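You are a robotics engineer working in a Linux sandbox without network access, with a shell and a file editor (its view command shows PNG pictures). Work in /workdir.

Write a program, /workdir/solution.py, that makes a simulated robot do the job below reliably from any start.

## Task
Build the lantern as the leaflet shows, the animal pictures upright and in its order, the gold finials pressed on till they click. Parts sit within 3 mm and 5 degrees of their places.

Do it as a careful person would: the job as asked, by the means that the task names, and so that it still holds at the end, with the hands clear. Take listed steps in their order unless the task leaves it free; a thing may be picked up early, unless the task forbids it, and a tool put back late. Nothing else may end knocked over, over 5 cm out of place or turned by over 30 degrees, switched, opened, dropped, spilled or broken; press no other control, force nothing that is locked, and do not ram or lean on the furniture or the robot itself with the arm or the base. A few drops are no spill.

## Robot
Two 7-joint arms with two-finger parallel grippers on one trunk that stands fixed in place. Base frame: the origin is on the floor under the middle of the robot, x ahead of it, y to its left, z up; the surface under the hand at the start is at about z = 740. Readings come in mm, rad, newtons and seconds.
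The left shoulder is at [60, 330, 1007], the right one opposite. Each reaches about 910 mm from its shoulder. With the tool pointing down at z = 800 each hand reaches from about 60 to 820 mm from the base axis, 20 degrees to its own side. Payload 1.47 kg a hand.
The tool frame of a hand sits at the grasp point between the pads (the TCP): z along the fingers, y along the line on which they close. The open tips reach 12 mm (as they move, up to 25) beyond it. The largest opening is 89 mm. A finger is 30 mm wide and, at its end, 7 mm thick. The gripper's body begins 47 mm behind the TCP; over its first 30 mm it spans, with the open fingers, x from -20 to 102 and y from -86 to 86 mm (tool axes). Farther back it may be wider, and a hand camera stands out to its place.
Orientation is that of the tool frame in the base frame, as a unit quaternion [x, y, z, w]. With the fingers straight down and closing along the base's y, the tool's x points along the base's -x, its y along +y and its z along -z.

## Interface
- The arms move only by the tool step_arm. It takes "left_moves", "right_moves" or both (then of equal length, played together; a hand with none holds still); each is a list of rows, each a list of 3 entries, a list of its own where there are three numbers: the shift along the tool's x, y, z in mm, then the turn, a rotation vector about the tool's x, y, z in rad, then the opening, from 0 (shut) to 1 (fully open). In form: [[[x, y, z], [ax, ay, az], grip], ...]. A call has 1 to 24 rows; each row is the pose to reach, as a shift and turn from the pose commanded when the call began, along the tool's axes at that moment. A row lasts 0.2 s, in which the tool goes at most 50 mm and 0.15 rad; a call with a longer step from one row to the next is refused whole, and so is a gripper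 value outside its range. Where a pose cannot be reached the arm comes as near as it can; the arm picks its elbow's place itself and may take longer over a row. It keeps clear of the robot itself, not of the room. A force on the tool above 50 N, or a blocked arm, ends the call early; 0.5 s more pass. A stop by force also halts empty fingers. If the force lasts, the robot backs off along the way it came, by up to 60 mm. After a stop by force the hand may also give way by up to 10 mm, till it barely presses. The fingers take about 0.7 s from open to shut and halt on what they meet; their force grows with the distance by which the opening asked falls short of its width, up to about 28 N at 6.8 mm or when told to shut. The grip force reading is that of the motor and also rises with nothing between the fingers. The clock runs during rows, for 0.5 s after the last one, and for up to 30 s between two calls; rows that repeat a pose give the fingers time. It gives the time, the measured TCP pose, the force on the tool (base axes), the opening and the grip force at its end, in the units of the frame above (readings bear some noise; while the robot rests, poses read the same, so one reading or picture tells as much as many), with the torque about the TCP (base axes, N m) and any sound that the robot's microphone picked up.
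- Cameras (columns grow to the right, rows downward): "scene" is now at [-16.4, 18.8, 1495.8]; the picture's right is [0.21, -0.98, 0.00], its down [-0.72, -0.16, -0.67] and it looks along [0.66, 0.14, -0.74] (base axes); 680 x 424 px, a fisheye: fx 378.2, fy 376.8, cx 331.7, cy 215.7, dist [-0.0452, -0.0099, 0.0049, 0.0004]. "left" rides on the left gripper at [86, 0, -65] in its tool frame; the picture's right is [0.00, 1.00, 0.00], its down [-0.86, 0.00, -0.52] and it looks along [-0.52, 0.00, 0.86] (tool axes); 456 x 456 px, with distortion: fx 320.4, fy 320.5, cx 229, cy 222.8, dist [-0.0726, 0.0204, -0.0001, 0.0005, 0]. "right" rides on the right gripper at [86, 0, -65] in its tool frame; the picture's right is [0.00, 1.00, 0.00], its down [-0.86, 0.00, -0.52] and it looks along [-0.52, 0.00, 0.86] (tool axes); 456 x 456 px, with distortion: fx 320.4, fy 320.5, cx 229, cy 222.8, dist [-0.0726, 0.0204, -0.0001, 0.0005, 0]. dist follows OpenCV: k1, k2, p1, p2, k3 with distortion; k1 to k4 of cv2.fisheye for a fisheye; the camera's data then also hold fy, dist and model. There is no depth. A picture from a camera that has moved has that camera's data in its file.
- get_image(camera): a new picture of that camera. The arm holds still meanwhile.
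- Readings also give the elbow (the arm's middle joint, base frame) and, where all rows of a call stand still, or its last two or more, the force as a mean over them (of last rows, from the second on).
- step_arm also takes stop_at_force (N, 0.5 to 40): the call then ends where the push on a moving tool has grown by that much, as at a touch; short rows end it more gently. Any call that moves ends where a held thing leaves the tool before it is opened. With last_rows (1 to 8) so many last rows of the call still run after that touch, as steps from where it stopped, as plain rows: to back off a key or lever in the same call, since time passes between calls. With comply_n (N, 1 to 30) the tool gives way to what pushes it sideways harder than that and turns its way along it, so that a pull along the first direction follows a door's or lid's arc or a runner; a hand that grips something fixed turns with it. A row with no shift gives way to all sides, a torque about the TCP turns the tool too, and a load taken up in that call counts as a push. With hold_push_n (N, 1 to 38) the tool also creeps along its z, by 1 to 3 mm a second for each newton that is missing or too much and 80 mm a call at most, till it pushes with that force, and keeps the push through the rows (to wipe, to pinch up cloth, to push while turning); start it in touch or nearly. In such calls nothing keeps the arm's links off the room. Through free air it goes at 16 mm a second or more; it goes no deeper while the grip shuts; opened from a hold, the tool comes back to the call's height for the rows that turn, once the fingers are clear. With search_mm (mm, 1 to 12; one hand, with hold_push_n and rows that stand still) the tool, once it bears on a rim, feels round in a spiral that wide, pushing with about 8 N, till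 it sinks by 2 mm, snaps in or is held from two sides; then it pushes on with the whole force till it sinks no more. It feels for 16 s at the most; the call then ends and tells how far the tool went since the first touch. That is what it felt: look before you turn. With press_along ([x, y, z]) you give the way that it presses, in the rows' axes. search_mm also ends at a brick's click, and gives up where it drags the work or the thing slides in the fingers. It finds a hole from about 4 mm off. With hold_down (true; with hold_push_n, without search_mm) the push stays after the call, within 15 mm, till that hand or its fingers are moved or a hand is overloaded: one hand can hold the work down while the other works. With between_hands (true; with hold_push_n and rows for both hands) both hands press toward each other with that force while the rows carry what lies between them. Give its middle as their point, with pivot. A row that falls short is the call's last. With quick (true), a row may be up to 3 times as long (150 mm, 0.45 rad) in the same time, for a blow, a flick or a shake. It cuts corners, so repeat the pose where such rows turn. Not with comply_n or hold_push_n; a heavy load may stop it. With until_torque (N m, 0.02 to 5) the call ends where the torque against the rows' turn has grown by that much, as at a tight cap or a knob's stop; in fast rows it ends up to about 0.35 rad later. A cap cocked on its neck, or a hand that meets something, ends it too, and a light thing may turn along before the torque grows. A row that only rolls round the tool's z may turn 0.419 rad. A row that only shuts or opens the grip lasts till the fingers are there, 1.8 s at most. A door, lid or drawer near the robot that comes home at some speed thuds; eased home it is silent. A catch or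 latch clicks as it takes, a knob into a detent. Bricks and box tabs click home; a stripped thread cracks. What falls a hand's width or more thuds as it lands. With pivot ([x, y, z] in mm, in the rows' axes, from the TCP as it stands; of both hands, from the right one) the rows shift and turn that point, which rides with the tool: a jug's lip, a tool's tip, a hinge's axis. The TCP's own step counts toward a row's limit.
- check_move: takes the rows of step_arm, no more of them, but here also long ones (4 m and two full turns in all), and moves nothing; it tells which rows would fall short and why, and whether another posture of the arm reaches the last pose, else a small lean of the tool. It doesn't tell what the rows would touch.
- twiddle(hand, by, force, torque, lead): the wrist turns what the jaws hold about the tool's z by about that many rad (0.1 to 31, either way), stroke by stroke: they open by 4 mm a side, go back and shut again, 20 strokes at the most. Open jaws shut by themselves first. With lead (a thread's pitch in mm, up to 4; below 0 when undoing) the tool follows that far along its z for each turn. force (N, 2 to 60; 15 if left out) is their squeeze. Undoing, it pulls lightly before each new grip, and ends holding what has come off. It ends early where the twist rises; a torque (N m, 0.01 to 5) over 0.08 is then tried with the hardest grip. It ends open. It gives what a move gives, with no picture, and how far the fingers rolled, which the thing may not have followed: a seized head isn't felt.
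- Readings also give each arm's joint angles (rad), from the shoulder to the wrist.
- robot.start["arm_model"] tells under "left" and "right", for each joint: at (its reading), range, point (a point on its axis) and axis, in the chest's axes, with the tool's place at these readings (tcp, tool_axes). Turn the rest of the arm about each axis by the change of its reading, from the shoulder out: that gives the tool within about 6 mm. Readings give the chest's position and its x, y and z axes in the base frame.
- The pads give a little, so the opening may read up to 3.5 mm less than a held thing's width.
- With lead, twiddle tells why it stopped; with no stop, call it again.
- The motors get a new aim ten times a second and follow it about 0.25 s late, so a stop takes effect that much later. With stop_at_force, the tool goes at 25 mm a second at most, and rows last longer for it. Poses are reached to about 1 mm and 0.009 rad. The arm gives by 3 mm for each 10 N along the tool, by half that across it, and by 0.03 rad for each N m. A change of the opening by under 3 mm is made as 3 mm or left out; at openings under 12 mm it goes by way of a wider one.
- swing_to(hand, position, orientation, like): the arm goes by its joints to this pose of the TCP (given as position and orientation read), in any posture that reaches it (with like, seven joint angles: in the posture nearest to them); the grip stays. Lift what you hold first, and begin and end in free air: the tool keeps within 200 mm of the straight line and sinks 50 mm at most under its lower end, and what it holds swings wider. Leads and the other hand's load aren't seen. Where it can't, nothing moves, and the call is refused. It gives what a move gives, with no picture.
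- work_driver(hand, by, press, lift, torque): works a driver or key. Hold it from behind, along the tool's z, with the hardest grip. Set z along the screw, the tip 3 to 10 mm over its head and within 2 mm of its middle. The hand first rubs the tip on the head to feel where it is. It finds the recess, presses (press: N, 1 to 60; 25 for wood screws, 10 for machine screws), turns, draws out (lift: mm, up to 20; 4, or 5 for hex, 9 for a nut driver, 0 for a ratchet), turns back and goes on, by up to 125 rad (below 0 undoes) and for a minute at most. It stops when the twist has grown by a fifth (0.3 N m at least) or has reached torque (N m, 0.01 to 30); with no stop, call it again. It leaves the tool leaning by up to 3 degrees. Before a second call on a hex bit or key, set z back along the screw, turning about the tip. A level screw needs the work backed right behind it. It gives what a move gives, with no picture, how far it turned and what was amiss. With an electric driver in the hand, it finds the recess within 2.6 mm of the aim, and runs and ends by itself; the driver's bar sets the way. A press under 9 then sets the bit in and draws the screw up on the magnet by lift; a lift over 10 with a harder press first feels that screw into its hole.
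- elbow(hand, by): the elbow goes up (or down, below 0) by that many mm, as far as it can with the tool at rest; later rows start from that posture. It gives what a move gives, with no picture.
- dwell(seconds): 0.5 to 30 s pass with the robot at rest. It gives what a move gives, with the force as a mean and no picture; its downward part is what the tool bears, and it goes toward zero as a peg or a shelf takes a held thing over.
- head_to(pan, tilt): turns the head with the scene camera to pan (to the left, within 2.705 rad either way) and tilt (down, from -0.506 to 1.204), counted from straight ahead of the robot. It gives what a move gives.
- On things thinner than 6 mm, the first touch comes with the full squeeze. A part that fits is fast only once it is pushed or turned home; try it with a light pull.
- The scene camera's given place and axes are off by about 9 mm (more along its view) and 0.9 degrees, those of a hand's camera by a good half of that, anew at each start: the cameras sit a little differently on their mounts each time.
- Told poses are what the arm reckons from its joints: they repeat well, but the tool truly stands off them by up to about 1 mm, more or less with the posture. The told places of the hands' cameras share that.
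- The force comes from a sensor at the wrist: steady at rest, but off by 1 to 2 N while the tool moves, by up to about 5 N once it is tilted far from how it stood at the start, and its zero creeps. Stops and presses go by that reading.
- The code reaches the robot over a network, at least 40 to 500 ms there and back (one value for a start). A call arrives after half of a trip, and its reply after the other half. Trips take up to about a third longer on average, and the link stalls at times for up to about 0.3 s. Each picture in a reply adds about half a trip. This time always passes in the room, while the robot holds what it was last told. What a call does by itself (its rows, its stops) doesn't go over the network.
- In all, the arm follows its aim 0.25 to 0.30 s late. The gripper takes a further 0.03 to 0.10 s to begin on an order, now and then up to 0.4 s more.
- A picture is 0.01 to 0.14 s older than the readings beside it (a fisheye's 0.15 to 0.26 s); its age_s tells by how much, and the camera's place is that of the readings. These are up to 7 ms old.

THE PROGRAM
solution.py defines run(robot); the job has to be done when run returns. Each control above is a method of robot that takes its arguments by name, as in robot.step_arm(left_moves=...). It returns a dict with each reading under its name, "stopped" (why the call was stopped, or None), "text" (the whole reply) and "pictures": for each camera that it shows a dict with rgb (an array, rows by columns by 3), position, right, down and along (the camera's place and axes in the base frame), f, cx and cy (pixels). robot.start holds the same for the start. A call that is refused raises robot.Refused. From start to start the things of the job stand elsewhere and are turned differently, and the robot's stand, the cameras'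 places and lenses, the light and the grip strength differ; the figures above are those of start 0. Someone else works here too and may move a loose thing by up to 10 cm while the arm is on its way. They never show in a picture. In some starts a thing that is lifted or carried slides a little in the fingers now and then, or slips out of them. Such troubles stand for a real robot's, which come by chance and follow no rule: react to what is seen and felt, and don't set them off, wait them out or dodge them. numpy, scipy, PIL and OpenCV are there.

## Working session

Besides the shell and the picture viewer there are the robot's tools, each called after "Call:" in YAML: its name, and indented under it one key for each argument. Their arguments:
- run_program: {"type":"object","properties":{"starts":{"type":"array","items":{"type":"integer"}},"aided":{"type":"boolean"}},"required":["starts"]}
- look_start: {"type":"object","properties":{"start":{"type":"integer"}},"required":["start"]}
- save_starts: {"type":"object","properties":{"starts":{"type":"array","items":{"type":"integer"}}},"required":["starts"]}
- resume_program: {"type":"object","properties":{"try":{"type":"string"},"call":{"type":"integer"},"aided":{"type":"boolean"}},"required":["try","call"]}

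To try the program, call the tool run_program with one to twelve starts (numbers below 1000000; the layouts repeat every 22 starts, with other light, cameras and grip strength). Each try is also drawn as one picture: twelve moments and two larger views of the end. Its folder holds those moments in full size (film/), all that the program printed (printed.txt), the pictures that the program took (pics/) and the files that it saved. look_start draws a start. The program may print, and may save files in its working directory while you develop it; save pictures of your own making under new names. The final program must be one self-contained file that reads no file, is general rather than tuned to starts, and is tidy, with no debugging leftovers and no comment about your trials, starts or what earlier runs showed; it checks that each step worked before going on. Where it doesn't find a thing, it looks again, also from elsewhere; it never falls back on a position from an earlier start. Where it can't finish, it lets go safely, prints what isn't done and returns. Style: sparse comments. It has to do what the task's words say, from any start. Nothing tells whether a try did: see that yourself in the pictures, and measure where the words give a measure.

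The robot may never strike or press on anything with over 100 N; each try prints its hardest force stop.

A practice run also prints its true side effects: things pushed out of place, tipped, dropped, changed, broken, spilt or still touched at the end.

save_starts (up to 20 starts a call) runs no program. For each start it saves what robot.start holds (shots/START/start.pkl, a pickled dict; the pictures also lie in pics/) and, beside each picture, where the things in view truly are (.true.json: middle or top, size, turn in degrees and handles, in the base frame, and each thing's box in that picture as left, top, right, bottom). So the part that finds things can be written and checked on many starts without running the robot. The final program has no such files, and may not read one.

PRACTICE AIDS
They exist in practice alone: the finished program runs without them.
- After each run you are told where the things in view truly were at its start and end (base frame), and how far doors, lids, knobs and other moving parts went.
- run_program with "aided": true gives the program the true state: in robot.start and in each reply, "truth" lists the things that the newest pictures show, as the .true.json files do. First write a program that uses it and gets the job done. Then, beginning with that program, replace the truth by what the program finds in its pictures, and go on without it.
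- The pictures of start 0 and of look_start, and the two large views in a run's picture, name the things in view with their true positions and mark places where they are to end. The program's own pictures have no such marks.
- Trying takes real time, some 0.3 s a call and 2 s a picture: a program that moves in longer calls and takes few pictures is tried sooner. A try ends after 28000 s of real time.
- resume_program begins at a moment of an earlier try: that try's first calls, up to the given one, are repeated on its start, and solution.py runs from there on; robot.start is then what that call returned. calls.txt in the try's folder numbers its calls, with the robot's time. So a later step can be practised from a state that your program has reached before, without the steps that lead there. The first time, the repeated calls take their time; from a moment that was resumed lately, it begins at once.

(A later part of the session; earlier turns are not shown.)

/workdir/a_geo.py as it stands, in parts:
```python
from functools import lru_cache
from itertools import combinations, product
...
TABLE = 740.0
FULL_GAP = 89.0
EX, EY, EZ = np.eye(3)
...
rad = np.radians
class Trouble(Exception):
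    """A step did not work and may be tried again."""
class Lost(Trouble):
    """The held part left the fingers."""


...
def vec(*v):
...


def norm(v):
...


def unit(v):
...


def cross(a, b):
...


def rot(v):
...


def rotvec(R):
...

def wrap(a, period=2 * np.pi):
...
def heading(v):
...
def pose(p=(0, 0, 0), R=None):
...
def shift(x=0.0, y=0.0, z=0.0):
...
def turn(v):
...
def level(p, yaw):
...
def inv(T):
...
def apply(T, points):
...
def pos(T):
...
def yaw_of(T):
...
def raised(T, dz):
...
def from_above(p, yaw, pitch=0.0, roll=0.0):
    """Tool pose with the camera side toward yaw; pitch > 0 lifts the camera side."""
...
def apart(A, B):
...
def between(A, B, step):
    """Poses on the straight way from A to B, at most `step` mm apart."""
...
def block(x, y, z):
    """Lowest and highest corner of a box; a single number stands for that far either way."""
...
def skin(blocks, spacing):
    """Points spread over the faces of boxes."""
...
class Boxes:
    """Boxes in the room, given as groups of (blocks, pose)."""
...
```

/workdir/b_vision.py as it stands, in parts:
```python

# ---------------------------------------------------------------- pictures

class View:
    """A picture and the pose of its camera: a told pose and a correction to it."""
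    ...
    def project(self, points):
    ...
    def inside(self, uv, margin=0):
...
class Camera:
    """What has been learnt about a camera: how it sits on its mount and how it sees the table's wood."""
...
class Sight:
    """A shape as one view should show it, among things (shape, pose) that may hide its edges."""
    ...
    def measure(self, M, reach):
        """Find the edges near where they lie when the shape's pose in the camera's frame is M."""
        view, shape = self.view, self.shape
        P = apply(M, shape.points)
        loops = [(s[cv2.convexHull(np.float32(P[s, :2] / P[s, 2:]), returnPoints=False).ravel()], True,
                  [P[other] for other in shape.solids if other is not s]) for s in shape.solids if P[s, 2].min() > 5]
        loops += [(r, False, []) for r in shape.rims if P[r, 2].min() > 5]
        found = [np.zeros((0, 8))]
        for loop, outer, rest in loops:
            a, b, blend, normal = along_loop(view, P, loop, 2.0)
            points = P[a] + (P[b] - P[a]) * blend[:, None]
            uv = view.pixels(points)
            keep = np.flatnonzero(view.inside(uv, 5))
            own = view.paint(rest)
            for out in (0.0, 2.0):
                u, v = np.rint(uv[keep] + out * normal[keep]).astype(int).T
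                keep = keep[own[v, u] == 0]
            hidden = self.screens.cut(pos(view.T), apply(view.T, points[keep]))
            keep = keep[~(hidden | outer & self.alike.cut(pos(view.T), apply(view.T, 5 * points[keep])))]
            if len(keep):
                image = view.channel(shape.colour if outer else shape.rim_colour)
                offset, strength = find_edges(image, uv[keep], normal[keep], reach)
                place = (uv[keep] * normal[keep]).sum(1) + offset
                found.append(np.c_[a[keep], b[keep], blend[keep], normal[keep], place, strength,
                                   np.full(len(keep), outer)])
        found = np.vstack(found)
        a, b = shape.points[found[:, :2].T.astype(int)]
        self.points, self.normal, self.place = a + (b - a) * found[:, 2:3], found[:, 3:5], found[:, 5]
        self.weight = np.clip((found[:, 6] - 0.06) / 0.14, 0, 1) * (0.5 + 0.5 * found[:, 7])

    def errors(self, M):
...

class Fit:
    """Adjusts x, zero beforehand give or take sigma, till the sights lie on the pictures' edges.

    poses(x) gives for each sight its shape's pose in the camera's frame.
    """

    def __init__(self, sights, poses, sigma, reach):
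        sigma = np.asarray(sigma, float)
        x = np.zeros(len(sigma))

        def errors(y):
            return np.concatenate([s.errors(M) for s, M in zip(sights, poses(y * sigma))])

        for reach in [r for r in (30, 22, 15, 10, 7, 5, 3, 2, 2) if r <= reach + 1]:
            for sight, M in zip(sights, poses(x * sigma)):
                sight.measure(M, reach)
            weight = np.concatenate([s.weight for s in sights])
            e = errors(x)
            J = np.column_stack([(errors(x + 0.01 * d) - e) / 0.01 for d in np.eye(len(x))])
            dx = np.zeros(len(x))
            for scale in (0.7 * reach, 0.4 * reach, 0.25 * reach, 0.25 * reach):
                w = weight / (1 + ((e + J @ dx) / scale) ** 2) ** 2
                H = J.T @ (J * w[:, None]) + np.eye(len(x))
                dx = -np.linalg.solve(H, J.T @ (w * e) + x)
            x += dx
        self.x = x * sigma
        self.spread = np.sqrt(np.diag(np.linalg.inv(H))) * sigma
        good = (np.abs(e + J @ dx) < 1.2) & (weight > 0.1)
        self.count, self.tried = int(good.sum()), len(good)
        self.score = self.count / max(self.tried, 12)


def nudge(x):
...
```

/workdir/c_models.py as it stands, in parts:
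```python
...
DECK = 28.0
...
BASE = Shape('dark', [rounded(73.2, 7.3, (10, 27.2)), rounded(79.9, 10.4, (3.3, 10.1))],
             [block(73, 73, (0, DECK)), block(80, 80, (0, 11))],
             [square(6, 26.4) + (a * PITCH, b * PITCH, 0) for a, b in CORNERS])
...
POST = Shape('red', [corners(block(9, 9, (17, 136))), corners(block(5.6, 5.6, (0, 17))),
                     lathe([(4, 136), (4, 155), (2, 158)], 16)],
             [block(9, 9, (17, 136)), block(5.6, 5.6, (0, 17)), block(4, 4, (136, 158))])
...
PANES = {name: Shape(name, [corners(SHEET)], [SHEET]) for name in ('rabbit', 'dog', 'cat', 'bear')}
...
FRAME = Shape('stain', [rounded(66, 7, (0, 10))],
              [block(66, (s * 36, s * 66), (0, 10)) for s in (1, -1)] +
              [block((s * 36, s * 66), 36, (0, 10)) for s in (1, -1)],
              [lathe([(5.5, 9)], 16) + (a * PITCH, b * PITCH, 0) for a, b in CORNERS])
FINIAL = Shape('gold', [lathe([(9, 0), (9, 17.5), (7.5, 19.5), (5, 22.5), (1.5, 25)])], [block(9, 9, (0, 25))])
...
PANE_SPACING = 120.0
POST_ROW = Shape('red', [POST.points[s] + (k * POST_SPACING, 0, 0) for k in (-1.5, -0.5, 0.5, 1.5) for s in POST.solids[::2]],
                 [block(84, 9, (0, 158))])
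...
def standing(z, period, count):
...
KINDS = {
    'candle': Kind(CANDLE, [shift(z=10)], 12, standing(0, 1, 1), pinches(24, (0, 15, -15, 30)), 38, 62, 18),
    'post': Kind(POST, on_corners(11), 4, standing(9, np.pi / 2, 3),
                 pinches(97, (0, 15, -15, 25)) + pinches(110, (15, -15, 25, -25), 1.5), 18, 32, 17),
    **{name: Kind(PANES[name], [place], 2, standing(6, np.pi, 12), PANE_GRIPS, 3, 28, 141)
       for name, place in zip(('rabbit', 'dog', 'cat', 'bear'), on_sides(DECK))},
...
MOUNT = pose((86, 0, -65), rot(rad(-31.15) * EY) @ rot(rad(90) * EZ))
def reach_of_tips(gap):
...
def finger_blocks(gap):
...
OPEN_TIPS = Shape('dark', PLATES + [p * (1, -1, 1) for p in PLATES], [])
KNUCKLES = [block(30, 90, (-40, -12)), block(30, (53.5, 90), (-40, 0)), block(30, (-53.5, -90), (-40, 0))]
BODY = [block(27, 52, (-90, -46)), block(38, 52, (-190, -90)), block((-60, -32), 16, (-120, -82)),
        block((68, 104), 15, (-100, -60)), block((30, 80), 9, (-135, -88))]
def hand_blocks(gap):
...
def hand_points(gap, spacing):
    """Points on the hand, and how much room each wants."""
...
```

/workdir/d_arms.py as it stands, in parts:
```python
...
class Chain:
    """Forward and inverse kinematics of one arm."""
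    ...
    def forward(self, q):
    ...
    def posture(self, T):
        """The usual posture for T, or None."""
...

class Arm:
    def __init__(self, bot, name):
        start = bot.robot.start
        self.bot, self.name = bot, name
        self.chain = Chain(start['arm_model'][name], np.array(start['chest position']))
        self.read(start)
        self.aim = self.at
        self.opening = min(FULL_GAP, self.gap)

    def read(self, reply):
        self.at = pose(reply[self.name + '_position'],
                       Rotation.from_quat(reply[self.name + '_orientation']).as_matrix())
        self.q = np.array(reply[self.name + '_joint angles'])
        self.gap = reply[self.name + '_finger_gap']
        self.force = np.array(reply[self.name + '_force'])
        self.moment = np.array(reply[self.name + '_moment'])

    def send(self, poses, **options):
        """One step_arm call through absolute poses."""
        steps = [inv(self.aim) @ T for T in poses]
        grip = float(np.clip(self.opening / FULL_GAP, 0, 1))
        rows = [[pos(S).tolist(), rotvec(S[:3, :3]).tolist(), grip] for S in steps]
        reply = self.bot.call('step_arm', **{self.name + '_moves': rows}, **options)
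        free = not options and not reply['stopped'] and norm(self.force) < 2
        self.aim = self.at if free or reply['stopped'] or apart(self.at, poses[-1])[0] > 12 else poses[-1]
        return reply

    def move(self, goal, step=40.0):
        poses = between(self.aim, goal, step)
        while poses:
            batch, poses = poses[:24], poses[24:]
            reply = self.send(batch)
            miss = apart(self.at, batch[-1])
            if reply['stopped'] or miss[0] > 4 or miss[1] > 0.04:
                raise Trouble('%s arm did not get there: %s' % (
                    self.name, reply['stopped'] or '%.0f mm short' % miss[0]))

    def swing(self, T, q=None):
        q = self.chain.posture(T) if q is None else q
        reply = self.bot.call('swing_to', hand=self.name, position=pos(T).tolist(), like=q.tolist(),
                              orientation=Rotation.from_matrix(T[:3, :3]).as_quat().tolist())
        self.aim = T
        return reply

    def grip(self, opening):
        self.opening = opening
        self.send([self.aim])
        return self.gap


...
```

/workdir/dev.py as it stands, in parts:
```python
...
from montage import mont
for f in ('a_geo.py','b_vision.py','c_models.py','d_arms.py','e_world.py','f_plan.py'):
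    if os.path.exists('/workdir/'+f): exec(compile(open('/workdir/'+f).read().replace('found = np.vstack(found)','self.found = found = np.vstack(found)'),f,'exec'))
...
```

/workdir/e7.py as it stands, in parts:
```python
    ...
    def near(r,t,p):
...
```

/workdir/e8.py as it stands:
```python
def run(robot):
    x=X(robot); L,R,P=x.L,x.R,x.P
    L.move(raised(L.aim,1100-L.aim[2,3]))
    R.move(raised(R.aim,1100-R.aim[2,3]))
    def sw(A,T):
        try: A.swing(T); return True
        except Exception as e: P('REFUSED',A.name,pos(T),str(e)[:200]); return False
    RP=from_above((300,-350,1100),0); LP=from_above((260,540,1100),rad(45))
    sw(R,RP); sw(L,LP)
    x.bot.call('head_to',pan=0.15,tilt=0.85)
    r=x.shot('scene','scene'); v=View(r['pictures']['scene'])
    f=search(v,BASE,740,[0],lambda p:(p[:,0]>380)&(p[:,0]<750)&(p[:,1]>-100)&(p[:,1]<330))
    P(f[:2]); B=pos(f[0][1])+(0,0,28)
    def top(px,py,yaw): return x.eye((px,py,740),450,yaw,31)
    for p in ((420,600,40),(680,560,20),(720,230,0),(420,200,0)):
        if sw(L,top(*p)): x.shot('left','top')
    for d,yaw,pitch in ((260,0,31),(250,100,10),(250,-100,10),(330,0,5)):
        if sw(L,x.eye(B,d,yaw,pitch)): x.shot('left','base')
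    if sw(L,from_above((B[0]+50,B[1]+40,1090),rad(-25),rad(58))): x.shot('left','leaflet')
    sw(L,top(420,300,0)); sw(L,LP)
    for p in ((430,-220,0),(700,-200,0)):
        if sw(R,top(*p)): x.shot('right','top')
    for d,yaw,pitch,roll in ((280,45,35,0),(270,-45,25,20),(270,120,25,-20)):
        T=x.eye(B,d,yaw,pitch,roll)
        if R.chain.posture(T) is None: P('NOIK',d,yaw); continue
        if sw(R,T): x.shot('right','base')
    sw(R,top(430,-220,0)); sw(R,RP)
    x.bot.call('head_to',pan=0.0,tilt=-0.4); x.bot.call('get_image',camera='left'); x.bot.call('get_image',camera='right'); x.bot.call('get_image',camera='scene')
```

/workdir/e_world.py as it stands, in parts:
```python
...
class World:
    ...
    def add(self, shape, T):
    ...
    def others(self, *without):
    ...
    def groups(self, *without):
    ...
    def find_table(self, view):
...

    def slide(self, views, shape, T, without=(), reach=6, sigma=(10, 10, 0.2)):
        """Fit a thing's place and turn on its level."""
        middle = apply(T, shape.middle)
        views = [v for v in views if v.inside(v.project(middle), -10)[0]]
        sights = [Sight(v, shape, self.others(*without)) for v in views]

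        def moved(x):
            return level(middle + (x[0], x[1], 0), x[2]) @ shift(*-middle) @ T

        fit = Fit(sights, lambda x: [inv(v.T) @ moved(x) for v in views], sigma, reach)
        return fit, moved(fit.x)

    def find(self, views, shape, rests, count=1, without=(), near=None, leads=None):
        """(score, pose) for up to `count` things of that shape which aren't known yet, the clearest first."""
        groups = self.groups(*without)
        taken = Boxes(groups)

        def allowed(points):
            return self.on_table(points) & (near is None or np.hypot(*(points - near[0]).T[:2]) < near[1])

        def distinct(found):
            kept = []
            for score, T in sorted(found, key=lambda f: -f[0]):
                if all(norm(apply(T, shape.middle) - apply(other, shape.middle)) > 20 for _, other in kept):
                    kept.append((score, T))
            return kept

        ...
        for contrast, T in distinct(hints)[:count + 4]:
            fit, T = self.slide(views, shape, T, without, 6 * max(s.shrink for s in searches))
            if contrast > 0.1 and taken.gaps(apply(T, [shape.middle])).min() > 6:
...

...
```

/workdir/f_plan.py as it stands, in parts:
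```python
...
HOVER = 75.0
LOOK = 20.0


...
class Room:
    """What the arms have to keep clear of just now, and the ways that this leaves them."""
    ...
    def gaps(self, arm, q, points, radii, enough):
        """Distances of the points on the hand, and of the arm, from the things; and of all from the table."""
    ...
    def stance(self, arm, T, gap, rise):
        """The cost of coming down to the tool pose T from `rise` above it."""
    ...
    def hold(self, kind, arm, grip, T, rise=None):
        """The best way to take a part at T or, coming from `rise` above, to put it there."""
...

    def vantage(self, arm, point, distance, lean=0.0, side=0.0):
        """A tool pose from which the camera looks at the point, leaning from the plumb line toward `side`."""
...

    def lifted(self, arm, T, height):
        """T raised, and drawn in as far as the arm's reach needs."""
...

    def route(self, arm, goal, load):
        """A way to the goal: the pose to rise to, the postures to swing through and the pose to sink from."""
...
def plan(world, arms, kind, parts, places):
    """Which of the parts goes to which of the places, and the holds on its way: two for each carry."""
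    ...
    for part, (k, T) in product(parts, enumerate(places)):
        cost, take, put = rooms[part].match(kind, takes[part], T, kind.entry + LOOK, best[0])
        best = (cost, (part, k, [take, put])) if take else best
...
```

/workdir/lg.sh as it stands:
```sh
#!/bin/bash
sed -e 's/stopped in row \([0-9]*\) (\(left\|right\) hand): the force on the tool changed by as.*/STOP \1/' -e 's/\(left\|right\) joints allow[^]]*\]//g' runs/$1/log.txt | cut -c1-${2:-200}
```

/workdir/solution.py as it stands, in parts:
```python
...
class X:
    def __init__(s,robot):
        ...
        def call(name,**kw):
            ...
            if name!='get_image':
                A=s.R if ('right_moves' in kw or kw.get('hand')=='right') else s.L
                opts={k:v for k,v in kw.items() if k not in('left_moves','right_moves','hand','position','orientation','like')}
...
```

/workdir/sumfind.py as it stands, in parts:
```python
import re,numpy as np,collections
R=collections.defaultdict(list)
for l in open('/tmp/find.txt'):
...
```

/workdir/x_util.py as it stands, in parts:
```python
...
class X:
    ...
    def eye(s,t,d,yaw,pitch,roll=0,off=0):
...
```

View /workdir/pics/t.png

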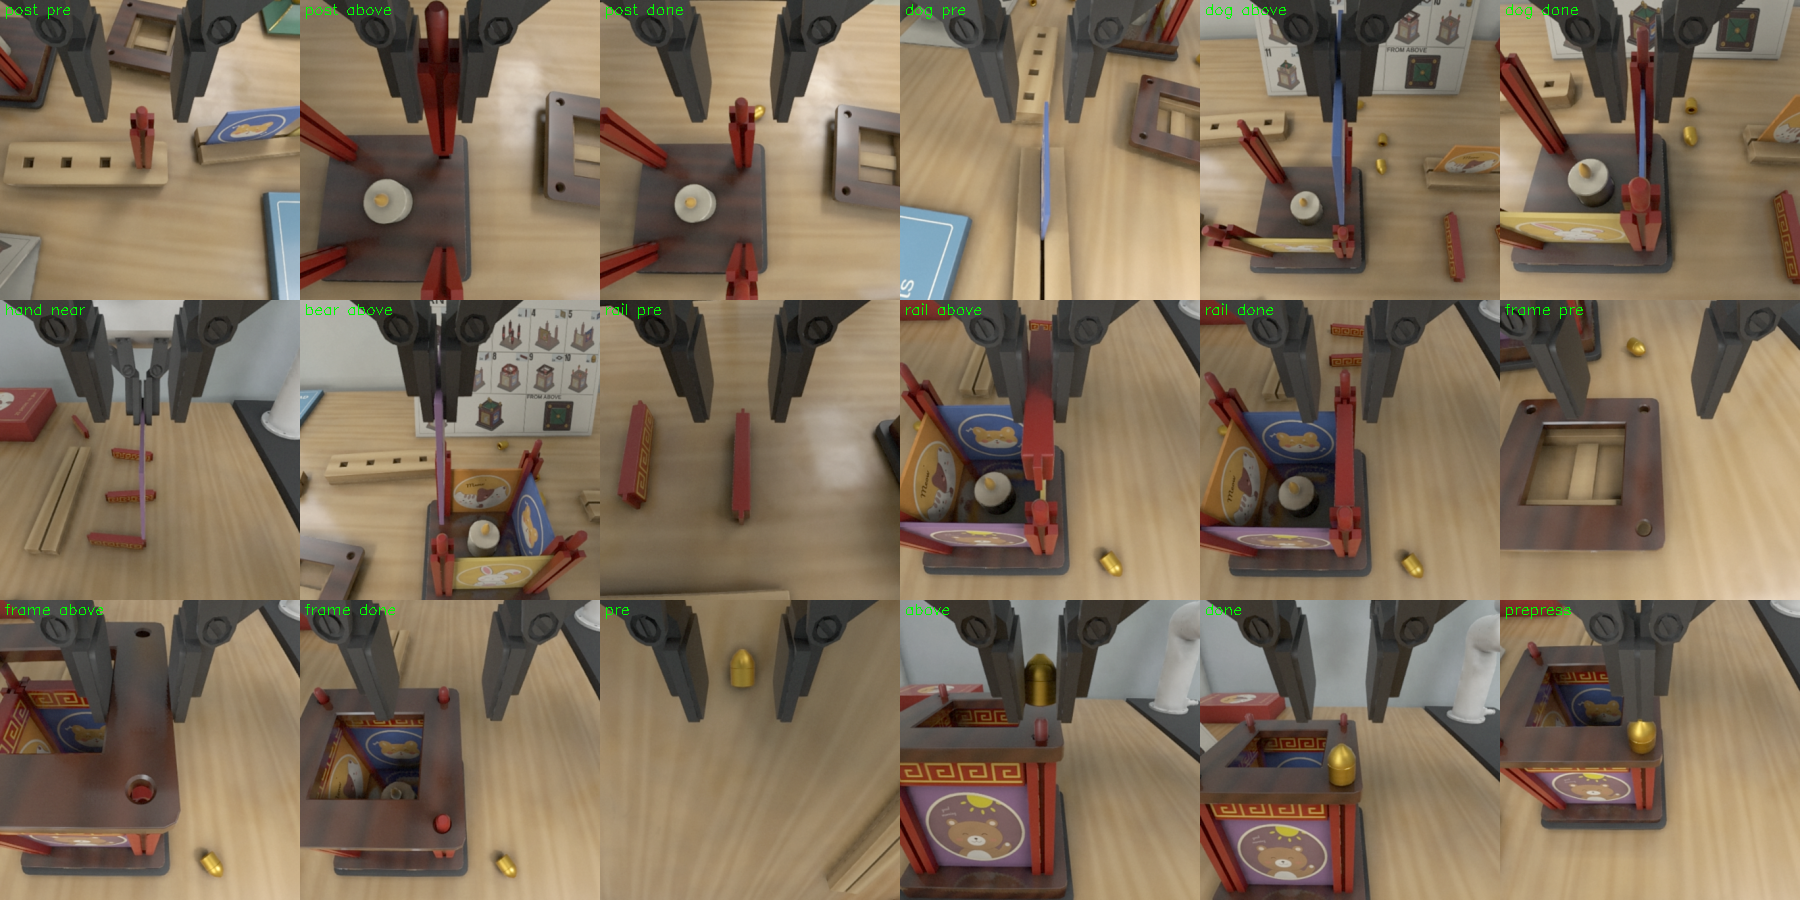

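```bash
cd /workdir && df -h . | tail -1 && cat /tmp/world.txt | wc -l && mkdir -p stage && cp a_geo.py b_vision.py c_models.py d_arms.py e_world.py f_plan.py stage/ && cd stage && python3 - <<'EOF'
def sub(f,a,b):
    s=open(f).read(); assert s.count(a)==1,(f,a,s.count(a)); open(f,'w').write(s.replace(a,b))
sub('b_vision.py',"""        self.weight = np.clip((found[:, 6] - 0.06) / 0.14, 0, 1) * (0.5 + 0.5 * found[:, 7])
""","""        self.outer = found[:, 7]
        self.weight = np.clip((found[:, 6] - 0.06) / 0.14, 0, 1) * (0.5 + 0.5 * self.outer)
""")
sub('b_vision.py',"""    poses(x) gives for each sight its shape's pose in the camera's frame.
    \"\"\"

    def __init__(self, sights, poses, sigma, reach):
        sigma = np.asarray(sigma, float)
        x = np.zeros(len(sigma))

        def errors(y):
            return np.concatenate([s.errors(M) for s, M in zip(sights, poses(y * sigma))])
""","""    poses(x) gives for each sight its shape's pose in the camera's frame. Blur may swell all outlines a little.
    \"\"\"

    def __init__(self, sights, poses, sigma, reach, start=()):
        sigma = np.r_[sigma, SWELL]
        x = np.zeros(len(sigma))
        x[:len(start)] = start / sigma[:len(start)]

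        def errors(y):
            y = y * sigma
            return np.concatenate([s.errors(M) + y[-1] * s.outer for s, M in zip(sights, poses(y[:-1]))])
""")
sub('b_vision.py',"poses(x * sigma)):","poses((x * sigma)[:-1])):")
sub('b_vision.py',"""        self.x = x * sigma
        self.spread = np.sqrt(np.diag(np.linalg.inv(H))) * sigma
""","""        self.x, self.swell = (x * sigma)[:-1], x[-1] * SWELL
        self.spread = (np.sqrt(np.diag(np.linalg.inv(H))) * sigma)[:-1]
""")
sub('b_vision.py',"class Fit:","SWELL = 0.3\n\n\nclass Fit:")

s=open('d_arms.py').read()
s=s[:s.index('class Arm:')]+'''class Arm:
    """One arm, and the part that it holds: `grip` is the tool's pose in the part's frame."""

    def __init__(self, bot, name):
        start = bot.robot.start
        self.bot, self.name = bot, name
        self.chain = Chain(start['arm_model'][name], np.array(start['chest position']))
        self.part, self.grip, self.width = None, None, 0.0
        self.read(start)
        self.aim = self.at
        self.opening = min(FULL_GAP, self.gap)

    def read(self, reply):
        self.at = pose(reply[self.name + '_position'],
                       Rotation.from_quat(reply[self.name + '_orientation']).as_matrix())
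        self.q = np.array(reply[self.name + '_joint angles'])
        self.gap = reply[self.name + '_finger_gap']
        self.force = np.array(reply[self.name + '_force'])
        if self.part:
            self.part.T = self.at @ inv(self.grip)

    def check_hold(self):
        if self.part and self.gap < self.width / 2:
            part, self.part, self.aim = self.part, None, self.at
            raise Lost(part)

    def send(self, poses, **options):
        """One step_arm call through absolute poses; tells why it stopped, if it did."""
        steps = [inv(self.aim) @ T for T in poses]
        grip = float(np.clip(self.opening / FULL_GAP, 0, 1))
        rows = [[pos(S).tolist(), rotvec(S[:3, :3]).tolist(), grip] for S in steps]
        stopped = self.bot.call('step_arm', **{self.name + '_moves': rows}, **options)['stopped']
        self.aim = poses[-1] if options and not stopped else self.at
        return stopped

    def move(self, goal, step=40.0, within=2.0):
        for _ in range(3):
            poses = between(self.aim, goal, step)
            for k in range(0, len(poses), 24):
                stopped = self.send(poses[k:k + 24])
                if stopped:
                    raise Trouble('the %s arm was stopped: %s' % (self.name, stopped))
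            distance, bend = apart(self.at, goal)
            if distance < within and bend < 0.015:
                return
        if distance > 4 or bend > 0.04:
            raise Trouble('the %s arm fell %.0f mm short' % (self.name, distance))

    def feel(self, goal, force, step):
        """Go toward the goal till something pushes back; tells whether it did."""
        poses, before = between(self.aim, goal, step), self.force
        for k in range(0, len(poses), 24):
            if self.send(poses[k:k + 24], stop_at_force=force) or self.force[2] - before[2] > force:
                return True
        return False

    def withdraw(self, way):
        """Shift the tool by a vector, slowly at first."""
        goal = shift(*way) @ self.at
        self.send([shift(*(way * k ** 2 / 64)) @ self.aim for k in range(1, 9)])
        if apart(self.at, goal)[0] > 4:
            self.move(goal)

    def swing(self, T, q):
        stopped = self.bot.call('swing_to', hand=self.name, position=pos(T).tolist(), like=q.tolist(),
                                orientation=Rotation.from_matrix(T[:3, :3]).as_quat().tolist())['stopped']
        self.aim = self.at if stopped else T
        if stopped:
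            raise Trouble('the %s arm was stopped: %s' % (self.name, stopped))

    def jaws(self, opening):
        if opening != self.opening:
            self.opening = opening
            self.send([self.aim])

    def let_go(self, opening):
        self.part = None
        self.jaws(opening)


class Bot:
    def __init__(self, robot):
        self.robot = robot
        self.arms = Arm(self, 'left'), Arm(self, 'right')
        self.clicks = 0

    def other(self, arm):
        return self.arms[arm is self.arms[0]]

    def call(self, name, **arguments):
        try:
            reply = getattr(self.robot, name)(**arguments)
        except self.robot.Refused as refusal:
            raise Trouble('%s was refused: %s' % (name, refusal)) from None
        self.clicks += len(re.findall(r'heard:.*(?:snap|click)', reply['text']))
        if 'left_position' in reply:
            for arm in self.arms:
                arm.read(reply)
            for arm in self.arms:
                arm.check_hold()
        return reply
'''
open('d_arms.py','w').write(s)
sub('a_geo.py',"from functools","import re\nfrom functools")
sub('a_geo.py','''    """The held part left the fingers."""
''','''    """A part is not where it should be."""

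    def __init__(self, part):
        super().__init__('it went astray')
        self.part = part
''')

s=open('e_world.py').read()
a=s.index('    def slide('); b=s.index('    def find(')
s=s[:a]+'''    def fit(self, views, shape, starts, frame, sigma, reach, without=()):
        """The best fit, and its pose, from starts that may be off by sigma along and about the axes of a frame."""
        views = [v for v in views if v.inside(v.project(apply(starts[0], shape.middle)), -60)[0]] or views
        sights = [Sight(v, shape, self.others(*without)) for v in views]
        found = []
        for start in starts:
            def moved(x):
                return frame @ nudge(x) @ inv(frame) @ start

            fit = Fit(sights, lambda x: [inv(v.T) @ moved(x) for v in views], sigma, reach)
            found.append((fit, moved(fit.x)))
        return max(found, key=lambda f: f[0].count * f[0].score)

    def slide(self, views, shape, T, reach, without=()):
        """Fit a thing's place and turn on its level."""
        return self.fit(views, shape, [T], pose(apply(T, shape.middle)), (10, 10, 0, 0, 0, 0.2), reach, without)

'''+s[b:]
s=s.replace("self.slide(views, shape, T, without, 6 * max(s.shrink for s in searches))","self.slide(views, shape, T, 6 * max(s.shrink for s in searches))")
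s=s.replace("count=1, without=(), near=None","count=1, near=None").replace("groups = self.groups(*without)\n        taken","groups = self.groups()\n        taken")
open('e_world.py','w').write(s)

sub('f_plan.py',"LOOK = 20.0\n","LOOK = 25.0\n")
s=open('f_plan.py').read()
s=s.replace("kind.entry + LOOK","max(kind.entry + LOOK, HOVER)")
a=s.index('    def vantage('); b=s.index('    def lifted(')
s=s[:a]+'''    def vantage(self, arm, point, distance, lean=0.0, side=0.0, spin=0.0):
        """A tool pose from which the camera looks at the point; `side` and `spin` count from straight outward."""
        out = point - arm.chain.shoulder
        side += heading(out)
        for back, more in sorted(product((0, 12, 25, 40), range(-120, 121, 30)), key=lambda c: c[0] + abs(c[1]) / 2):
            R = rot(lean * cross(EZ, vec(np.cos(side), np.sin(side), 0)) + rad(back) * unit(cross(out, EZ)))
            camera = pose(point, R) @ from_above((0, 0, 0), heading(out) + spin + rad(more)) @ turn(np.pi / 2 * EZ)
            T = camera @ shift(z=-distance) @ inv(MOUNT)
            q = arm.chain.posture(T)
            if q is not None and q[3] > 0.75 and self.gaps(arm, q, *hand_points(89, 20), 40)[0].min() > 20:
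                return T
        return None

'''+s[b:]
open('f_plan.py','w').write(s)
EOF
cat > g_job.py <<'EOF'


# ---------------------------------------------------------------- looking and getting about

PARKS = {'left': from_above((260, 540, 1100), rad(45)), 'right': from_above((400, -330, 1100), 0)}
OVERVIEW = {'left': ((-200, 450), (60, 420), (100, 90), (-200, 70)), 'right': ((-190, -350), (70, -330))}
WRIST = block(55, 55, (-330, -190))


class Worker:
    def __init__(self, robot):
        self.bot, self.world = Bot(robot), World()
        self.cameras = {name: Camera() for name in ('scene', 'left', 'right')}
        self.unexplored = [([block(2000, 2000, (0, 170))], shift(z=TABLE))]
        self.base, self.built = None, {}

    def look(self, arm=None):
        """A view from an arm's camera or, without one, from the head."""
        name = arm.name if arm else 'scene'
        self.bot.call('dwell', seconds=0.5)
        picture = self.bot.call('get_image', camera=name)['pictures'][name]
        axes = np.column_stack([picture[key] for key in ('right', 'down', 'along')])
        told = arm.at @ MOUNT if arm else pose(picture['position'], rot(rotvec(axes)))
        hands = [(finger_blocks(a.gap) + BODY * (a is not arm), a.at) for a in self.bot.arms]
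        return View(picture, told, self.cameras[name], hands)

    def room(self, arm, *without):
        other = self.bot.other(arm)
        return Room(self.world, self.bot.arms, self.world.groups(arm.part, *without) + self.unexplored +
                    [(hand_blocks(other.gap) + [WRIST], other.at)])

    def go(self, arm, goal):
        distance, bend = apart(arm.aim, goal)
        if distance > 10 or bend > 0.06:
            load = apply(arm.part.T, skin(arm.part.shape.blocks, 12)) if arm.part else np.zeros((0, 3))
            A, postures, B = self.room(arm).route(arm, goal, apply(inv(arm.at), np.vstack([load, load - 12 * EZ])))
            if A is not arm.aim:
                arm.move(A, within=5)
            steps = [q for a, b in zip(postures, postures[1:])
                     for q in np.linspace(a, b, 2 + int(np.abs(a - b)[:6].max() / 0.9))[1:]]
            for q in steps[:-1]:
                arm.swing(arm.chain.forward(q)[0], q)
            arm.swing(B, steps[-1])
        if apart(arm.aim, goal)[0] > 2:
            arm.move(goal)

    def park(self, arm):
        self.go(arm, PARKS[arm.name])

    def travel(self, arm, goal):
        other = self.bot.other(arm)
        if not other.part:
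            self.park(other)
        self.go(arm, goal)

    def views_of(self, arm, *aims):
        """Views from those of the vantages that the arm can get to."""
        views = []
        for aim in aims:
            T = self.room(arm).vantage(arm, *aim)
            try:
                if T is not None:
                    self.travel(arm, T)
                    views.append(self.look(arm))
            except Lost:
                raise
            except Trouble as trouble:
                print('skipped a view:', trouble)
        return views

    def overview(self, arm):
        middle = (self.world.low + self.world.high) / 2
        return self.views_of(arm, *[(np.r_[middle + spot, TABLE], 450) for spot in OVERVIEW[arm.name]])

    def scene(self):
        for arm in self.bot.arms:
            self.park(arm)
        return self.look()

    def calibrate(self, arm, views):
        """Find how the camera sits on the hand, from the open fingertips and from the base seen from all round."""
        middle, ring = pos(self.base.T) + DECK * EZ, rad(vec(0, 72, 144, -144, -72))
        views = views + self.views_of(arm, *[(middle + 45 * vec(np.sin(a), np.cos(a), 0), 320, rad(20), a, spin)
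                                             for a, spin in zip(ring, rad(vec(0, 70, 130, -130, -70)))])
        camera, sigma = self.cameras[arm.name], (5, 5, 8, 0.008, 0.008, 0.008)
        tips = [Sight(view, OPEN_TIPS) for view in views[-4:]]
        for sight in tips:
            sight.screens = Boxes([(KNUCKLES, sight.view.told @ inv(MOUNT))])
        first = Fit(tips, lambda x: [inv(MOUNT @ nudge(x))] * len(tips), sigma, 30).x
        camera.fix = nudge(first)
        views = [v for v in views if v.inside(v.project(middle), 20)[0]]
        B = self.world.slide(views, BASE, self.base.T, 22, [self.base])[1]

        def poses(x):
            fix, base = nudge(x[:6]), B @ level(x[6:9], x[9])
            return ([inv(MOUNT @ fix)] * len(tips) +
                    [inv(shift(*off) @ view.told @ fix) @ base for view, off in zip(views, x[10:].reshape(-1, 3))])

        fit = Fit(tips + [Sight(view, BASE) for view in views], poses,
                  sigma + (3, 3, 0.6, 0.01) + (0.35,) * 3 * len(views), 7, first)
        if len(views) < 3 or fit.score < 0.5:
            raise Trouble('the %s camera does not show the base clearly' % arm.name)
        camera.fix, self.base.T = nudge(fit.x[:6]), B @ level((fit.x[6], fit.x[7], 0), fit.x[9])

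    def find_base(self, views):
        for view in views:
            for score, T in self.world.find([view], BASE, standing(0, np.pi / 2, 6)):
                if score > 0.2:
                    return level(pos(T), wrap(yaw_of(T), np.pi / 2))
        raise Trouble('the base is not to be seen')

    def survey(self):
        self.bot.call('head_to', pan=0.15, tilt=0.85)
        self.world.find_table(self.look())
        views = [self.scene()]
        self.world.find_table(views[0])
        self.world.things, self.base = [], None
        for arm in self.bot.arms:
            arm.jaws(FULL_GAP)
            own = self.overview(arm)
            views += own
            self.base = self.base or self.world.add(BASE, self.find_base(views))
            self.calibrate(arm, own)
        head = views[0]
        head.camera.fix = nudge(Fit([Sight(head, BASE)], lambda x: [inv(head.told @ nudge(x)) @ self.base.T],
                                    (5, 5, 8, 0.012, 0.012, 0.012), 15).x)
        self.world.survey(views)
        self.built, self.unexplored = {self.base: np.eye(4)}, []

    def loose(self, kind):
        return [t for t in self.world.things if t.shape is kind.shape and t not in self.built]

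    def seek(self, kind, near=None):
        """Look for a part that isn't known: first around a point, then all over the table."""
        def found(views, **where):
            return [self.world.add(kind.shape, T) for _, T in self.world.find(views, kind.shape, kind.rests, **where)]

        if near is not None:
            point = np.r_[near[:2], TABLE]
            arm = min(self.bot.arms, key=lambda a: norm(point - a.chain.shoulder))
            arm.jaws(FULL_GAP)
            views = self.views_of(arm, (point, 380), (point, 380, rad(20), np.pi / 2))
            if views and found(views, near=(point, 200)):
                return
        views = [self.scene()]
        for arm in self.bot.arms:
            arm.jaws(FULL_GAP)
            views += self.overview(arm)
        if not found(views):
            raise Trouble('it is not to be seen')

    def locate(self, kind, part, view):
        """Measure a loose part, or one in the other hand, from close by."""
        T, middle = part.T, shift(*kind.shape.middle)
        starts, frame, sigma = [T], pose(part.middle), (6, 6, 0.2, 0, 0, 0.15)
        if any(arm.part is part for arm in self.bot.arms):
            frame, sigma = T @ middle, (1.5, 1.5, 2, 0.01, 0.01, 0.01)
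        elif kind.shape in PANES.values():
            frame, sigma = T, (6, 4, 0.2, 0.06, 0, 0.1)
        elif kind.shape is FINIAL:
            starts.append(T @ middle @ turn(np.pi * EX) @ inv(middle))
        fit, T = self.world.fit([view], kind.shape, starts, frame, sigma, 22, [part])
        if fit.score < 0.55 or fit.count < 20:
            raise Lost(part)
        return T

    def measure_held(self, arm, view):
        """Measure how the part lies in the fingers, in which it may have slid down."""
        part, side = arm.part, arm.at[:3, 1]
        ahead = unit(cross(side, EZ))
        frame = pose(apply(arm.at, 12 * EZ), np.column_stack([ahead, side, cross(ahead, side)]))
        sigma = (3 if part.shape is FINIAL else 0.8, 0.3, 4, 0.015, 0.015, 0.008)
        fit, T = self.world.fit([view], part.shape, [raised(part.T, -d) for d in (0, 5, 10, 15)], frame, sigma, 10, [part])
        if fit.score > 0.4:
            part.T, arm.grip = T, inv(T) @ arm.at

    def measure_lantern(self, view):
        """The pose of the base as this view and its arm have it."""
        marks = [t for t in self.built if t.shape in (BASE, POST, FRAME)]
        sights = [Sight(view, t.shape, self.world.others(t)) for t in marks]
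        B = self.base.T
        fit = Fit(sights, lambda x: [inv(view.T) @ B @ level(x[:3], x[3]) @ self.built[t] for t in marks],
                  (3, 3, 0.5, 0.015), 10)
        if fit.score < 0.4:
            raise Trouble('the lantern is not where it was')
        B = B @ level(fit.x[:3], fit.x[3])
        for thing, place in self.built.items():
            thing.T = raised(B, TABLE - B[2, 3]) @ place
        return B


# ---------------------------------------------------------------- building

OFFSETS = ((0, 0), (1.3, 0), (-1.3, 0), (0, 1.3), (0, -1.3), (2.6, 0), (-2.6, 0),
           (1.8, 1.8), (-1.8, -1.8), (1.8, -1.8), (-1.8, 1.8), (0, 2.6), (0, -2.6))


class Builder(Worker):
    def take(self, kind, part, hold, planned):
        """Take the part, which the hold expects to be at the pose `planned`."""
        arm, giver, relative = hold.arm, self.bot.other(hold.arm), inv(planned) @ hold.T
        self.travel(arm, raised(part.T @ relative @ hold.grip, HOVER))
        arm.jaws(kind.opening)
        T = self.locate(kind, part, self.look(arm))
        distance, bend = apart(part.T @ relative @ hold.grip, T @ relative @ hold.grip)
        tool = T @ relative @ hold.grip
        if giver.part is not part:
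            part.T = T
            if distance > 15 or bend > 0.25 or self.room(arm, part).stance(arm, tool, kind.opening, HOVER) == np.inf:
                raise Trouble('it lies otherwise than it seemed')
        arm.move(raised(tool, HOVER - 10), within=1)
        if arm.feel(tool, 5, 5):
            arm.withdraw(50 * EZ)
            raise Trouble('the fingers met something on their way down')
        arm.jaws(0)
        if abs(arm.gap - kind.width) > 1.5 + kind.width / 15:
            arm.jaws(kind.opening)
            arm.withdraw(HOVER * EZ)
            raise Trouble('the fingers missed it')
        if giver.part is part:
            giver.let_go(kind.opening)
            giver.withdraw(-HOVER * giver.at[:3, 2])
        gripped = T @ relative
        gripped = shift(*(apply(T, kind.shape.middle) - apply(gripped, kind.shape.middle))) @ gripped
        off = inv(tool) @ arm.at
        arm.part, arm.width = part, arm.gap
        arm.grip = inv(gripped) @ tool @ pose(pos(off) * (1, 0, 1), rot(rotvec(off[:3, :3]) * EY))
        arm.withdraw((20 if giver.part is part else HOVER) * EZ)

    def lower(self, arm, goal, height, force):
        """Bring the held part down on its goal from a height till it bears; gives how far above the goal it is."""
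        arm.move(raised(goal, height) @ arm.grip, step=8, within=0.7)
        arm.feel(raised(goal, -7) @ arm.grip, force, 2.5)
        return arm.part.T[2, 3] - goal[2, 3]

    def set_down(self, kind, arm, T):
        part = arm.part
        self.travel(arm, raised(T, 2 * LOOK) @ arm.grip)
        self.measure_held(arm, self.look(arm))
        self.lower(arm, T, 8, 4)
        arm.let_go(kind.release)
        part.T = T
        arm.withdraw(HOVER * EZ)

    def seat(self, kind, arm, place):
        part, slack = arm.part, 6 if kind.shape is FINIAL else 2
        self.travel(arm, raised(self.base.T @ place, kind.entry + LOOK) @ arm.grip)
        view = self.look(arm)
        self.measure_held(arm, view)
        goal, height = self.measure_lantern(view) @ place, kind.entry + 4
        for n, offset in enumerate(OFFSETS):
            height = self.lower(arm, goal @ shift(*offset), height, 5 if n < 3 else 8)
            if height > slack:
                self.measure_held(arm, self.look(arm))
                height = part.T[2, 3] - goal[2, 3]
            if height < slack:
                break
            height += 4
            arm.move(raised(arm.at, 4))
        else:
            arm.withdraw((kind.entry + LOOK - height) * EZ)
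            raise Trouble('it does not go in')
        arm.let_go(kind.release)
        self.built[part], part.T = place, self.base.T @ place
        arm.withdraw(HOVER * EZ)

    def inspect(self, part, view):
        """How well a seated part is seen, and by how much it is off its place."""
        goal = self.measure_lantern(view) @ self.built[part]
        fit, T = self.world.fit([view], part.shape, [raised(goal, d) for d in (0, 6, 14)],
                                goal @ shift(*part.shape.middle), (1, 1, 2, 0.015, 0.015, 0.02), 7, [part])
        return fit.score, *apart(T @ shift(*part.shape.middle), goal @ shift(*part.shape.middle))

    def press(self, finial, first):
        """Press a finial on with the shut fingertips, harder and harder till it clicks."""
        top, clicks = apply(finial.T, 25 * EZ), self.bot.clicks
        options = []
        for arm, spin in product(self.bot.arms, rad(vec(0, 30, -30, 180))):
            T = from_above(top, heading(top - arm.chain.shoulder) + spin) @ shift(z=-reach_of_tips(0))
            cost = self.room(arm, finial).stance(arm, T, 0, LOOK) + abs(np.sin(spin)) + 2 * (arm is not first)
            options.append((cost, arm, T))
        _, arm, T = min(options, key=lambda option: option[0])
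        arm.jaws(0)
        self.travel(arm, raised(T, LOOK))
        for force in (16, 27, 38, 40):
            arm.feel(raised(T, -20), 4, 2.5)
            arm.feel(raised(arm.at, -40), force, 1.7)
            arm.withdraw(LOOK * EZ)
            if self.bot.clicks > clicks:
                return
        raise Trouble('it does not click')

    def install(self, kind, places):
        """Bring one part to one of the places; gives the number of that place."""
        if not self.loose(kind):
            self.seek(kind)
        B = self.base.T
        part, k, holds = plan(self.world, self.bot.arms, kind, self.loose(kind), [B @ place for place in places])
        self.take(kind, part, holds[0], part.T)
        if len(holds) > 2:
            _, down, again, _ = holds
            if kind.shape in PANES.values():
                self.travel(down.arm, down.T @ down.arm.grip)
                self.measure_held(down.arm, self.look(down.arm))
            else:
                self.set_down(kind, down.arm, down.T)
            self.take(kind, part, again, down.T)
        arm, clicks = holds[-1].arm, self.bot.clicks
        self.seat(kind, arm, inv(B) @ holds[-1].T)
        if kind.shape is FINIAL and self.bot.clicks == clicks:
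            self.press(part, arm)
        self.inspect(part, self.look(arm))
        return k

    def build(self):
        self.survey()
        for name, kind in KINDS.items():
            places, tries = list(kind.places), 0
            while places:
                try:
                    places.pop(self.install(kind, places))
                    tries = 0
                except Trouble as trouble:
                    print('%s: %s' % (name, trouble))
                    tries += 1
                    if tries > 5 or any(arm.part for arm in self.bot.arms):
                        raise
                    if isinstance(trouble, Lost):
                        self.world.things.remove(trouble.part)
                        self.seek(kind, trouble.part.middle)
        for arm in self.bot.arms:
            self.park(arm)


def run(robot):
    try:
        Builder(robot).build()
    except Trouble as trouble:
        print('not finished:', trouble)
EOF
cat /tmp/world.txt | cut -c1-80 | tail -22
```

```text
/dev/vda        252G  2.7G   79G   4% /
7
018_start220 52s 27 []
018_start221 58s 27 []
019_start222 46s 27 []
019_start223 50s 27 []
020_start224 45s 27 []
020_start225 54s 27 []
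020_start226 61s 27 []
020_start227 59s 27 []
```

```bash
cd /workdir/stage && python3 - <<'EOF'
def sub(f,a,b):
    s=open(f).read(); assert s.count(a)==1,(f,a,s.count(a)); open(f,'w').write(s.replace(a,b))
sub('g_job.py',"""        arm.move(raised(goal, height) @ arm.grip, step=8, within=0.7)
        arm.feel(raised(goal, -7) @ arm.grip, force, 2.5)
""","""        arm.move(raised(goal, height) @ arm.grip, step=8)
        for _ in range(2):
            miss = (pos(goal) - pos(arm.part.T)) * (1, 1, 0)
            if norm(miss) > 0.5:
                arm.send([shift(*miss) @ arm.aim] * 2)
        arm.feel(raised(arm.aim, -height - 7), force, 2.5)
""")
sub('g_job.py',"arm.withdraw((20 if giver.part is part else HOVER) * EZ)","arm.withdraw(HOVER * EZ)")
EOF
cat > x_dev.py <<'EOF'


# ---- development logging
import pickle, time, traceback
np.set_printoptions(precision=1, suppress=True, linewidth=200)
NAMES = {id(k.shape): n for n, k in KINDS.items()}
NAMES.update({id(globals()[n]): n for n in ('BASE', 'LEAFLET', 'CARTON', 'PAD', 'RACK', 'STAND', 'REST', 'POST_ROW')})
DEV = dict(n=0, truth=[], looks=[], t0=time.time(), depth=0, out=None, pics=0)
def P(*a):
    if DEV['out'] is None: DEV['out'] = open('log.txt', 'w')
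    _print(*a, file=DEV['out'], flush=True)
import builtins
_print = builtins.print
def print(*a):
    P('!!', *a); _print(*a)
def wrapm(cls, name):
    def deco(f):
        orig = getattr(cls, name)
        setattr(cls, name, lambda *a, **k: f(orig, *a, **k))
    return deco
def err(shape, T):
    key = NAMES[id(shape)]; m = apply(T, shape.middle)
    c = [t for t in DEV['truth'] if key in t['name'] and 'stand' not in t['name'] and 'rack' not in t['name'] and 'rest' not in t['name']]
    if not c: return ''
    t = min(c, key=lambda t: norm(np.array(t['centre']) - m))
    return 'ERR %s' % (m - t['centre'])
class Spy:
    def __init__(s, robot): s.r = robot; s.start = robot.start; s.Refused = robot.Refused
    def __getattr__(s, name):
        def call(**kw):
            DEV['n'] += 1
            r = getattr(s.r, name)(**kw)
            if name == 'get_image':
                t = r.get('truth'); DEV['truth'] = (t['things'] if isinstance(t, dict) else t) or []; DEV['pic'] = r['pictures'][kw['camera']]
            elif name not in ('dwell', 'head_to') or 'heard' in r['text']:
                h = 'right' if 'right_moves' in kw or kw.get('hand') == 'right' else 'left'
                rows = kw.get(h + '_moves', [])
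                extra = ' | '.join(l for l in r['text'].split('\n') if l and not l.startswith(('left', 'right', 'time_s', 'chest', 'head')))[:200]
                st = r['stopped'] or ''
                P('  ', DEV['n'], name[:5], h[0], len(rows), kw.get('stop_at_force', ''), 't%.0f' % r['time_s'], np.array(r[h + '_position']), 'F', np.array(r[h + '_force']),
                  'g', r[h + '_finger_gap'], 'STOP' if 'force on the tool changed' in st else st, '' if st and 'heard' not in extra else extra)
            return r
        return call
@wrapm(Worker, 'look')
def _(orig, s, arm=None):
    v = orig(s, arm)
    pic = dict(DEV['pic']); pic['rgb'] = cv2.imencode('.png', np.ascontiguousarray(pic['rgb']))[1]
    DEV['looks'].append(dict(n=DEV['n'], cam=arm.name if arm else 'scene', pic=pic, told=v.told, hands=v.hands, camera=dict(v.camera.__dict__), truth=DEV['truth'],
        things=[(NAMES[id(t.shape)], t.T.copy(), s.built.get(t)) for t in s.world.things], table=(s.world.low, s.world.high),
        held=[s.world.things.index(a.part) if a.part else None for a in s.bot.arms], q=[a.q for a in s.bot.arms]))
    P(' look', len(DEV['looks']) - 1, arm.name if arm else 'scene', 'call', DEV['n'])
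    return v
@wrapm(World, 'find')
def _(orig, s, views, shape, *a, **k):
    DEV['depth'] += 1; r = orig(s, views, shape, *a, **k); DEV['depth'] -= 1
    P(' find', NAMES[id(shape)], [('%.2f' % sc, *np.round(pos(T)[:2]).astype(int).tolist()) for sc, T in r])
    return r
@wrapm(World, 'fit')
def _(orig, s, views, shape, starts, *a, **k):
    f, T = orig(s, views, shape, starts, *a, **k)
    if not DEV['depth']:
        import sys
        D = inv(starts[0]) @ T
        P(' FIT', sys._getframe(2).f_code.co_name, NAMES[id(shape)], '%.2f %d' % (f.score, f.count), 'moved', apply(T, shape.middle) - apply(starts[0], shape.middle),
          'deg', np.degrees(rotvec(D[:3, :3])), 'swell %.2f' % f.swell, err(shape, T))
    return f, T
_Fit = Fit
class Fit(_Fit):
    def __init__(s, *a, **k):
        _Fit.__init__(s, *a, **k); DEV['fit'] = s
@wrapm(Worker, 'measure_lantern')
def _(orig, s, view, *a):
    try: return orig(s, view, *a)
    finally:
        f = DEV['fit']; P(' LANTERN %.2f %d' % (f.score, f.count), f.x[:3], '%.2f deg' % np.degrees(f.x[3]), 'swell %.2f' % f.swell, '->', pos(s.base.T)[:2], '%.2f' % np.degrees(yaw_of(s.base.T)))
@wrapm(Worker, 'calibrate')
def _(orig, s, arm, views):
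    try: return orig(s, arm, views)
    finally:
        f = DEV['fit']; P(' CAL', arm.name, '%.2f %d' % (f.score, f.count), f.x[:3], np.degrees(f.x[3:6]).round(2).tolist(), 'spread', f.spread[:3].round(2).tolist(), np.degrees(f.spread[3:6]).round(2).tolist(),
          'base', pos(s.base.T)[:2], 'z %.2f yaw %.2f swell %.2f' % (f.x[8], np.degrees(yaw_of(s.base.T)), f.swell))
@wrapm(World, 'find_table')
def _(orig, s, v):
    orig(s, v); P(' table', s.low, s.high)
@wrapm(Builder, 'lower')
def _(orig, s, arm, goal, height, force, *a):
    r = orig(s, arm, goal, height, force, *a); P(' LOWER', NAMES[id(arm.part.shape)], 'from %.0f short %.1f' % (height, r), 'off', pos(arm.part.T)[:2] - pos(goal)[:2]); return r
_plan = plan
def plan(world, arms, kind, parts, places):
    t = time.time(); part, k, holds = _plan(world, arms, kind, parts, places)
    P('PLAN', NAMES[id(kind.shape)], pos(part.T)[:2].round(), '->', pos(places[k])[:2].round(), ['%s%d:%.1f' % (h.arm.name[0], [g[1] is h.grip for g in kind.grips].index(True), h.cost) for h in holds],
      '%.0fs' % (time.time() - t), 'call', DEV['n'], 'real %.0f' % (time.time() - DEV['t0']))
    return part, k, holds
_run = run
def run(robot):
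    DEV.update(n=0, truth=[], looks=[], t0=time.time(), depth=0, out=None)
    try: _run(Spy(robot))
    except Exception: P(traceback.format_exc()); _print('EXCEPTION')
    finally:
        P('END real %.0f calls %d' % (time.time() - DEV['t0'], DEV['n'])); pickle.dump(DEV['looks'], open('looks.pkl', 'wb'))
EOF
cat > ../mk.sh <<'EOF'
#!/bin/bash
# ./mk.sh [dev]
cd /workdir/${SRC:-.}
cat a_geo.py b_vision.py c_models.py d_arms.py e_world.py f_plan.py g_job.py ${1:+x_dev.py} > /workdir/solution.py
python3 -m py_compile /workdir/solution.py && wc -l /workdir/solution.py
EOF
cd .. && SRC=stage ./mk.sh dev; tail -3 /tmp/world.txt
```

```text
1575 /workdir/solution.py
020_start225 54s 27 []
020_start226 61s 27 []
020_start227 59s 27 []
```

Call:
run_program:
  starts: [0]
  aided: true

```text
start 0: the program ran to its end; ended at 505 s after 324 calls; force stops 0; side effects: ln dog is still touched; picture: runs/022_start0/film.png
truly, at the start (base frame, mm): electric candle middle [666.0, 199.0, 778.0], turned 113.0 degrees; grooved post middle [693.0, 441.0, 828.0], turned -85.0 degrees; grooved post middle [698.0, 391.0, 828.0], turned -85.0 degrees; grooved post middle [702.0, 341.0, 828.0], turned -85.0 degrees; grooved post middle [707.0, 292.0, 828.0], turned -85.0 degrees; rabbit pane middle [625.0, 685.0, 794.0], turned -79.0 degrees; fret rail middle [475.0, -93.0, 751.0], turned 3.0 degrees; dog pane middle [648.0, 567.0, 794.0], turned -79.0 degrees; fret rail middle [477.0, -202.0, 751.0], turned 171.0 degrees; cat pane middle [605.0, -45.0, 794.0], turned -93.0 degrees; fret rail middle [617.0, -308.0, 751.0], turned 125.0 degrees; bear pane middle [599.0, -165.0, 794.0], turned -93.0 degrees; fret rail middle [493.0, -8.0, 751.0], turned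 175.0 degrees; top frame middle [483.0, 436.0, 761.0], turned -99.0 degrees; lantern roof middle [396.0, 673.0, 770.0], turned 4.0 degrees; gold finial middle [413.0, 271.0, 749.0], turned -57.0 degrees
truly, at the end (base frame, mm): electric candle middle [540.0, 200.0, 788.0], turned 87.0 degrees; grooved post middle [488.0, 148.0, 830.0], turned -179.0 degrees; grooved post middle [488.0, 252.0, 830.0], turned 180.0 degrees; grooved post middle [592.0, 148.0, 830.0], turned 178.0 degrees; grooved post middle [592.0, 252.0, 830.0], turned -180.0 degrees; rabbit pane middle [488.0, 201.0, 816.0], turned -91.0 degrees; fret rail middle [475.0, -93.0, 751.0], turned 3.0 degrees; dog pane middle [538.0, 149.0, 978.0], turned 0.0 degrees; fret rail middle [477.0, -202.0, 751.0], turned 171.0 degrees; cat pane middle [605.0, -45.0, 794.0], turned -93.0 degrees; fret rail middle [617.0, -308.0, 751.0], turned 125.0 degrees; bear pane middle [599.0, -165.0, 794.0], turned -93.0 degrees; fret rail middle [493.0, -8.0, 751.0], turned 175.0 degrees; top frame middle [483.0, 436.0, 761.0], turned -99.0 degrees; lantern roof middle [396.0, 673.0, 770.0], turned 4.0 degrees; gold finial middle [620.0, 87.0, 749.0], turned 1.0 degrees
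dog: it does not go in
not finished: it does not go in
```

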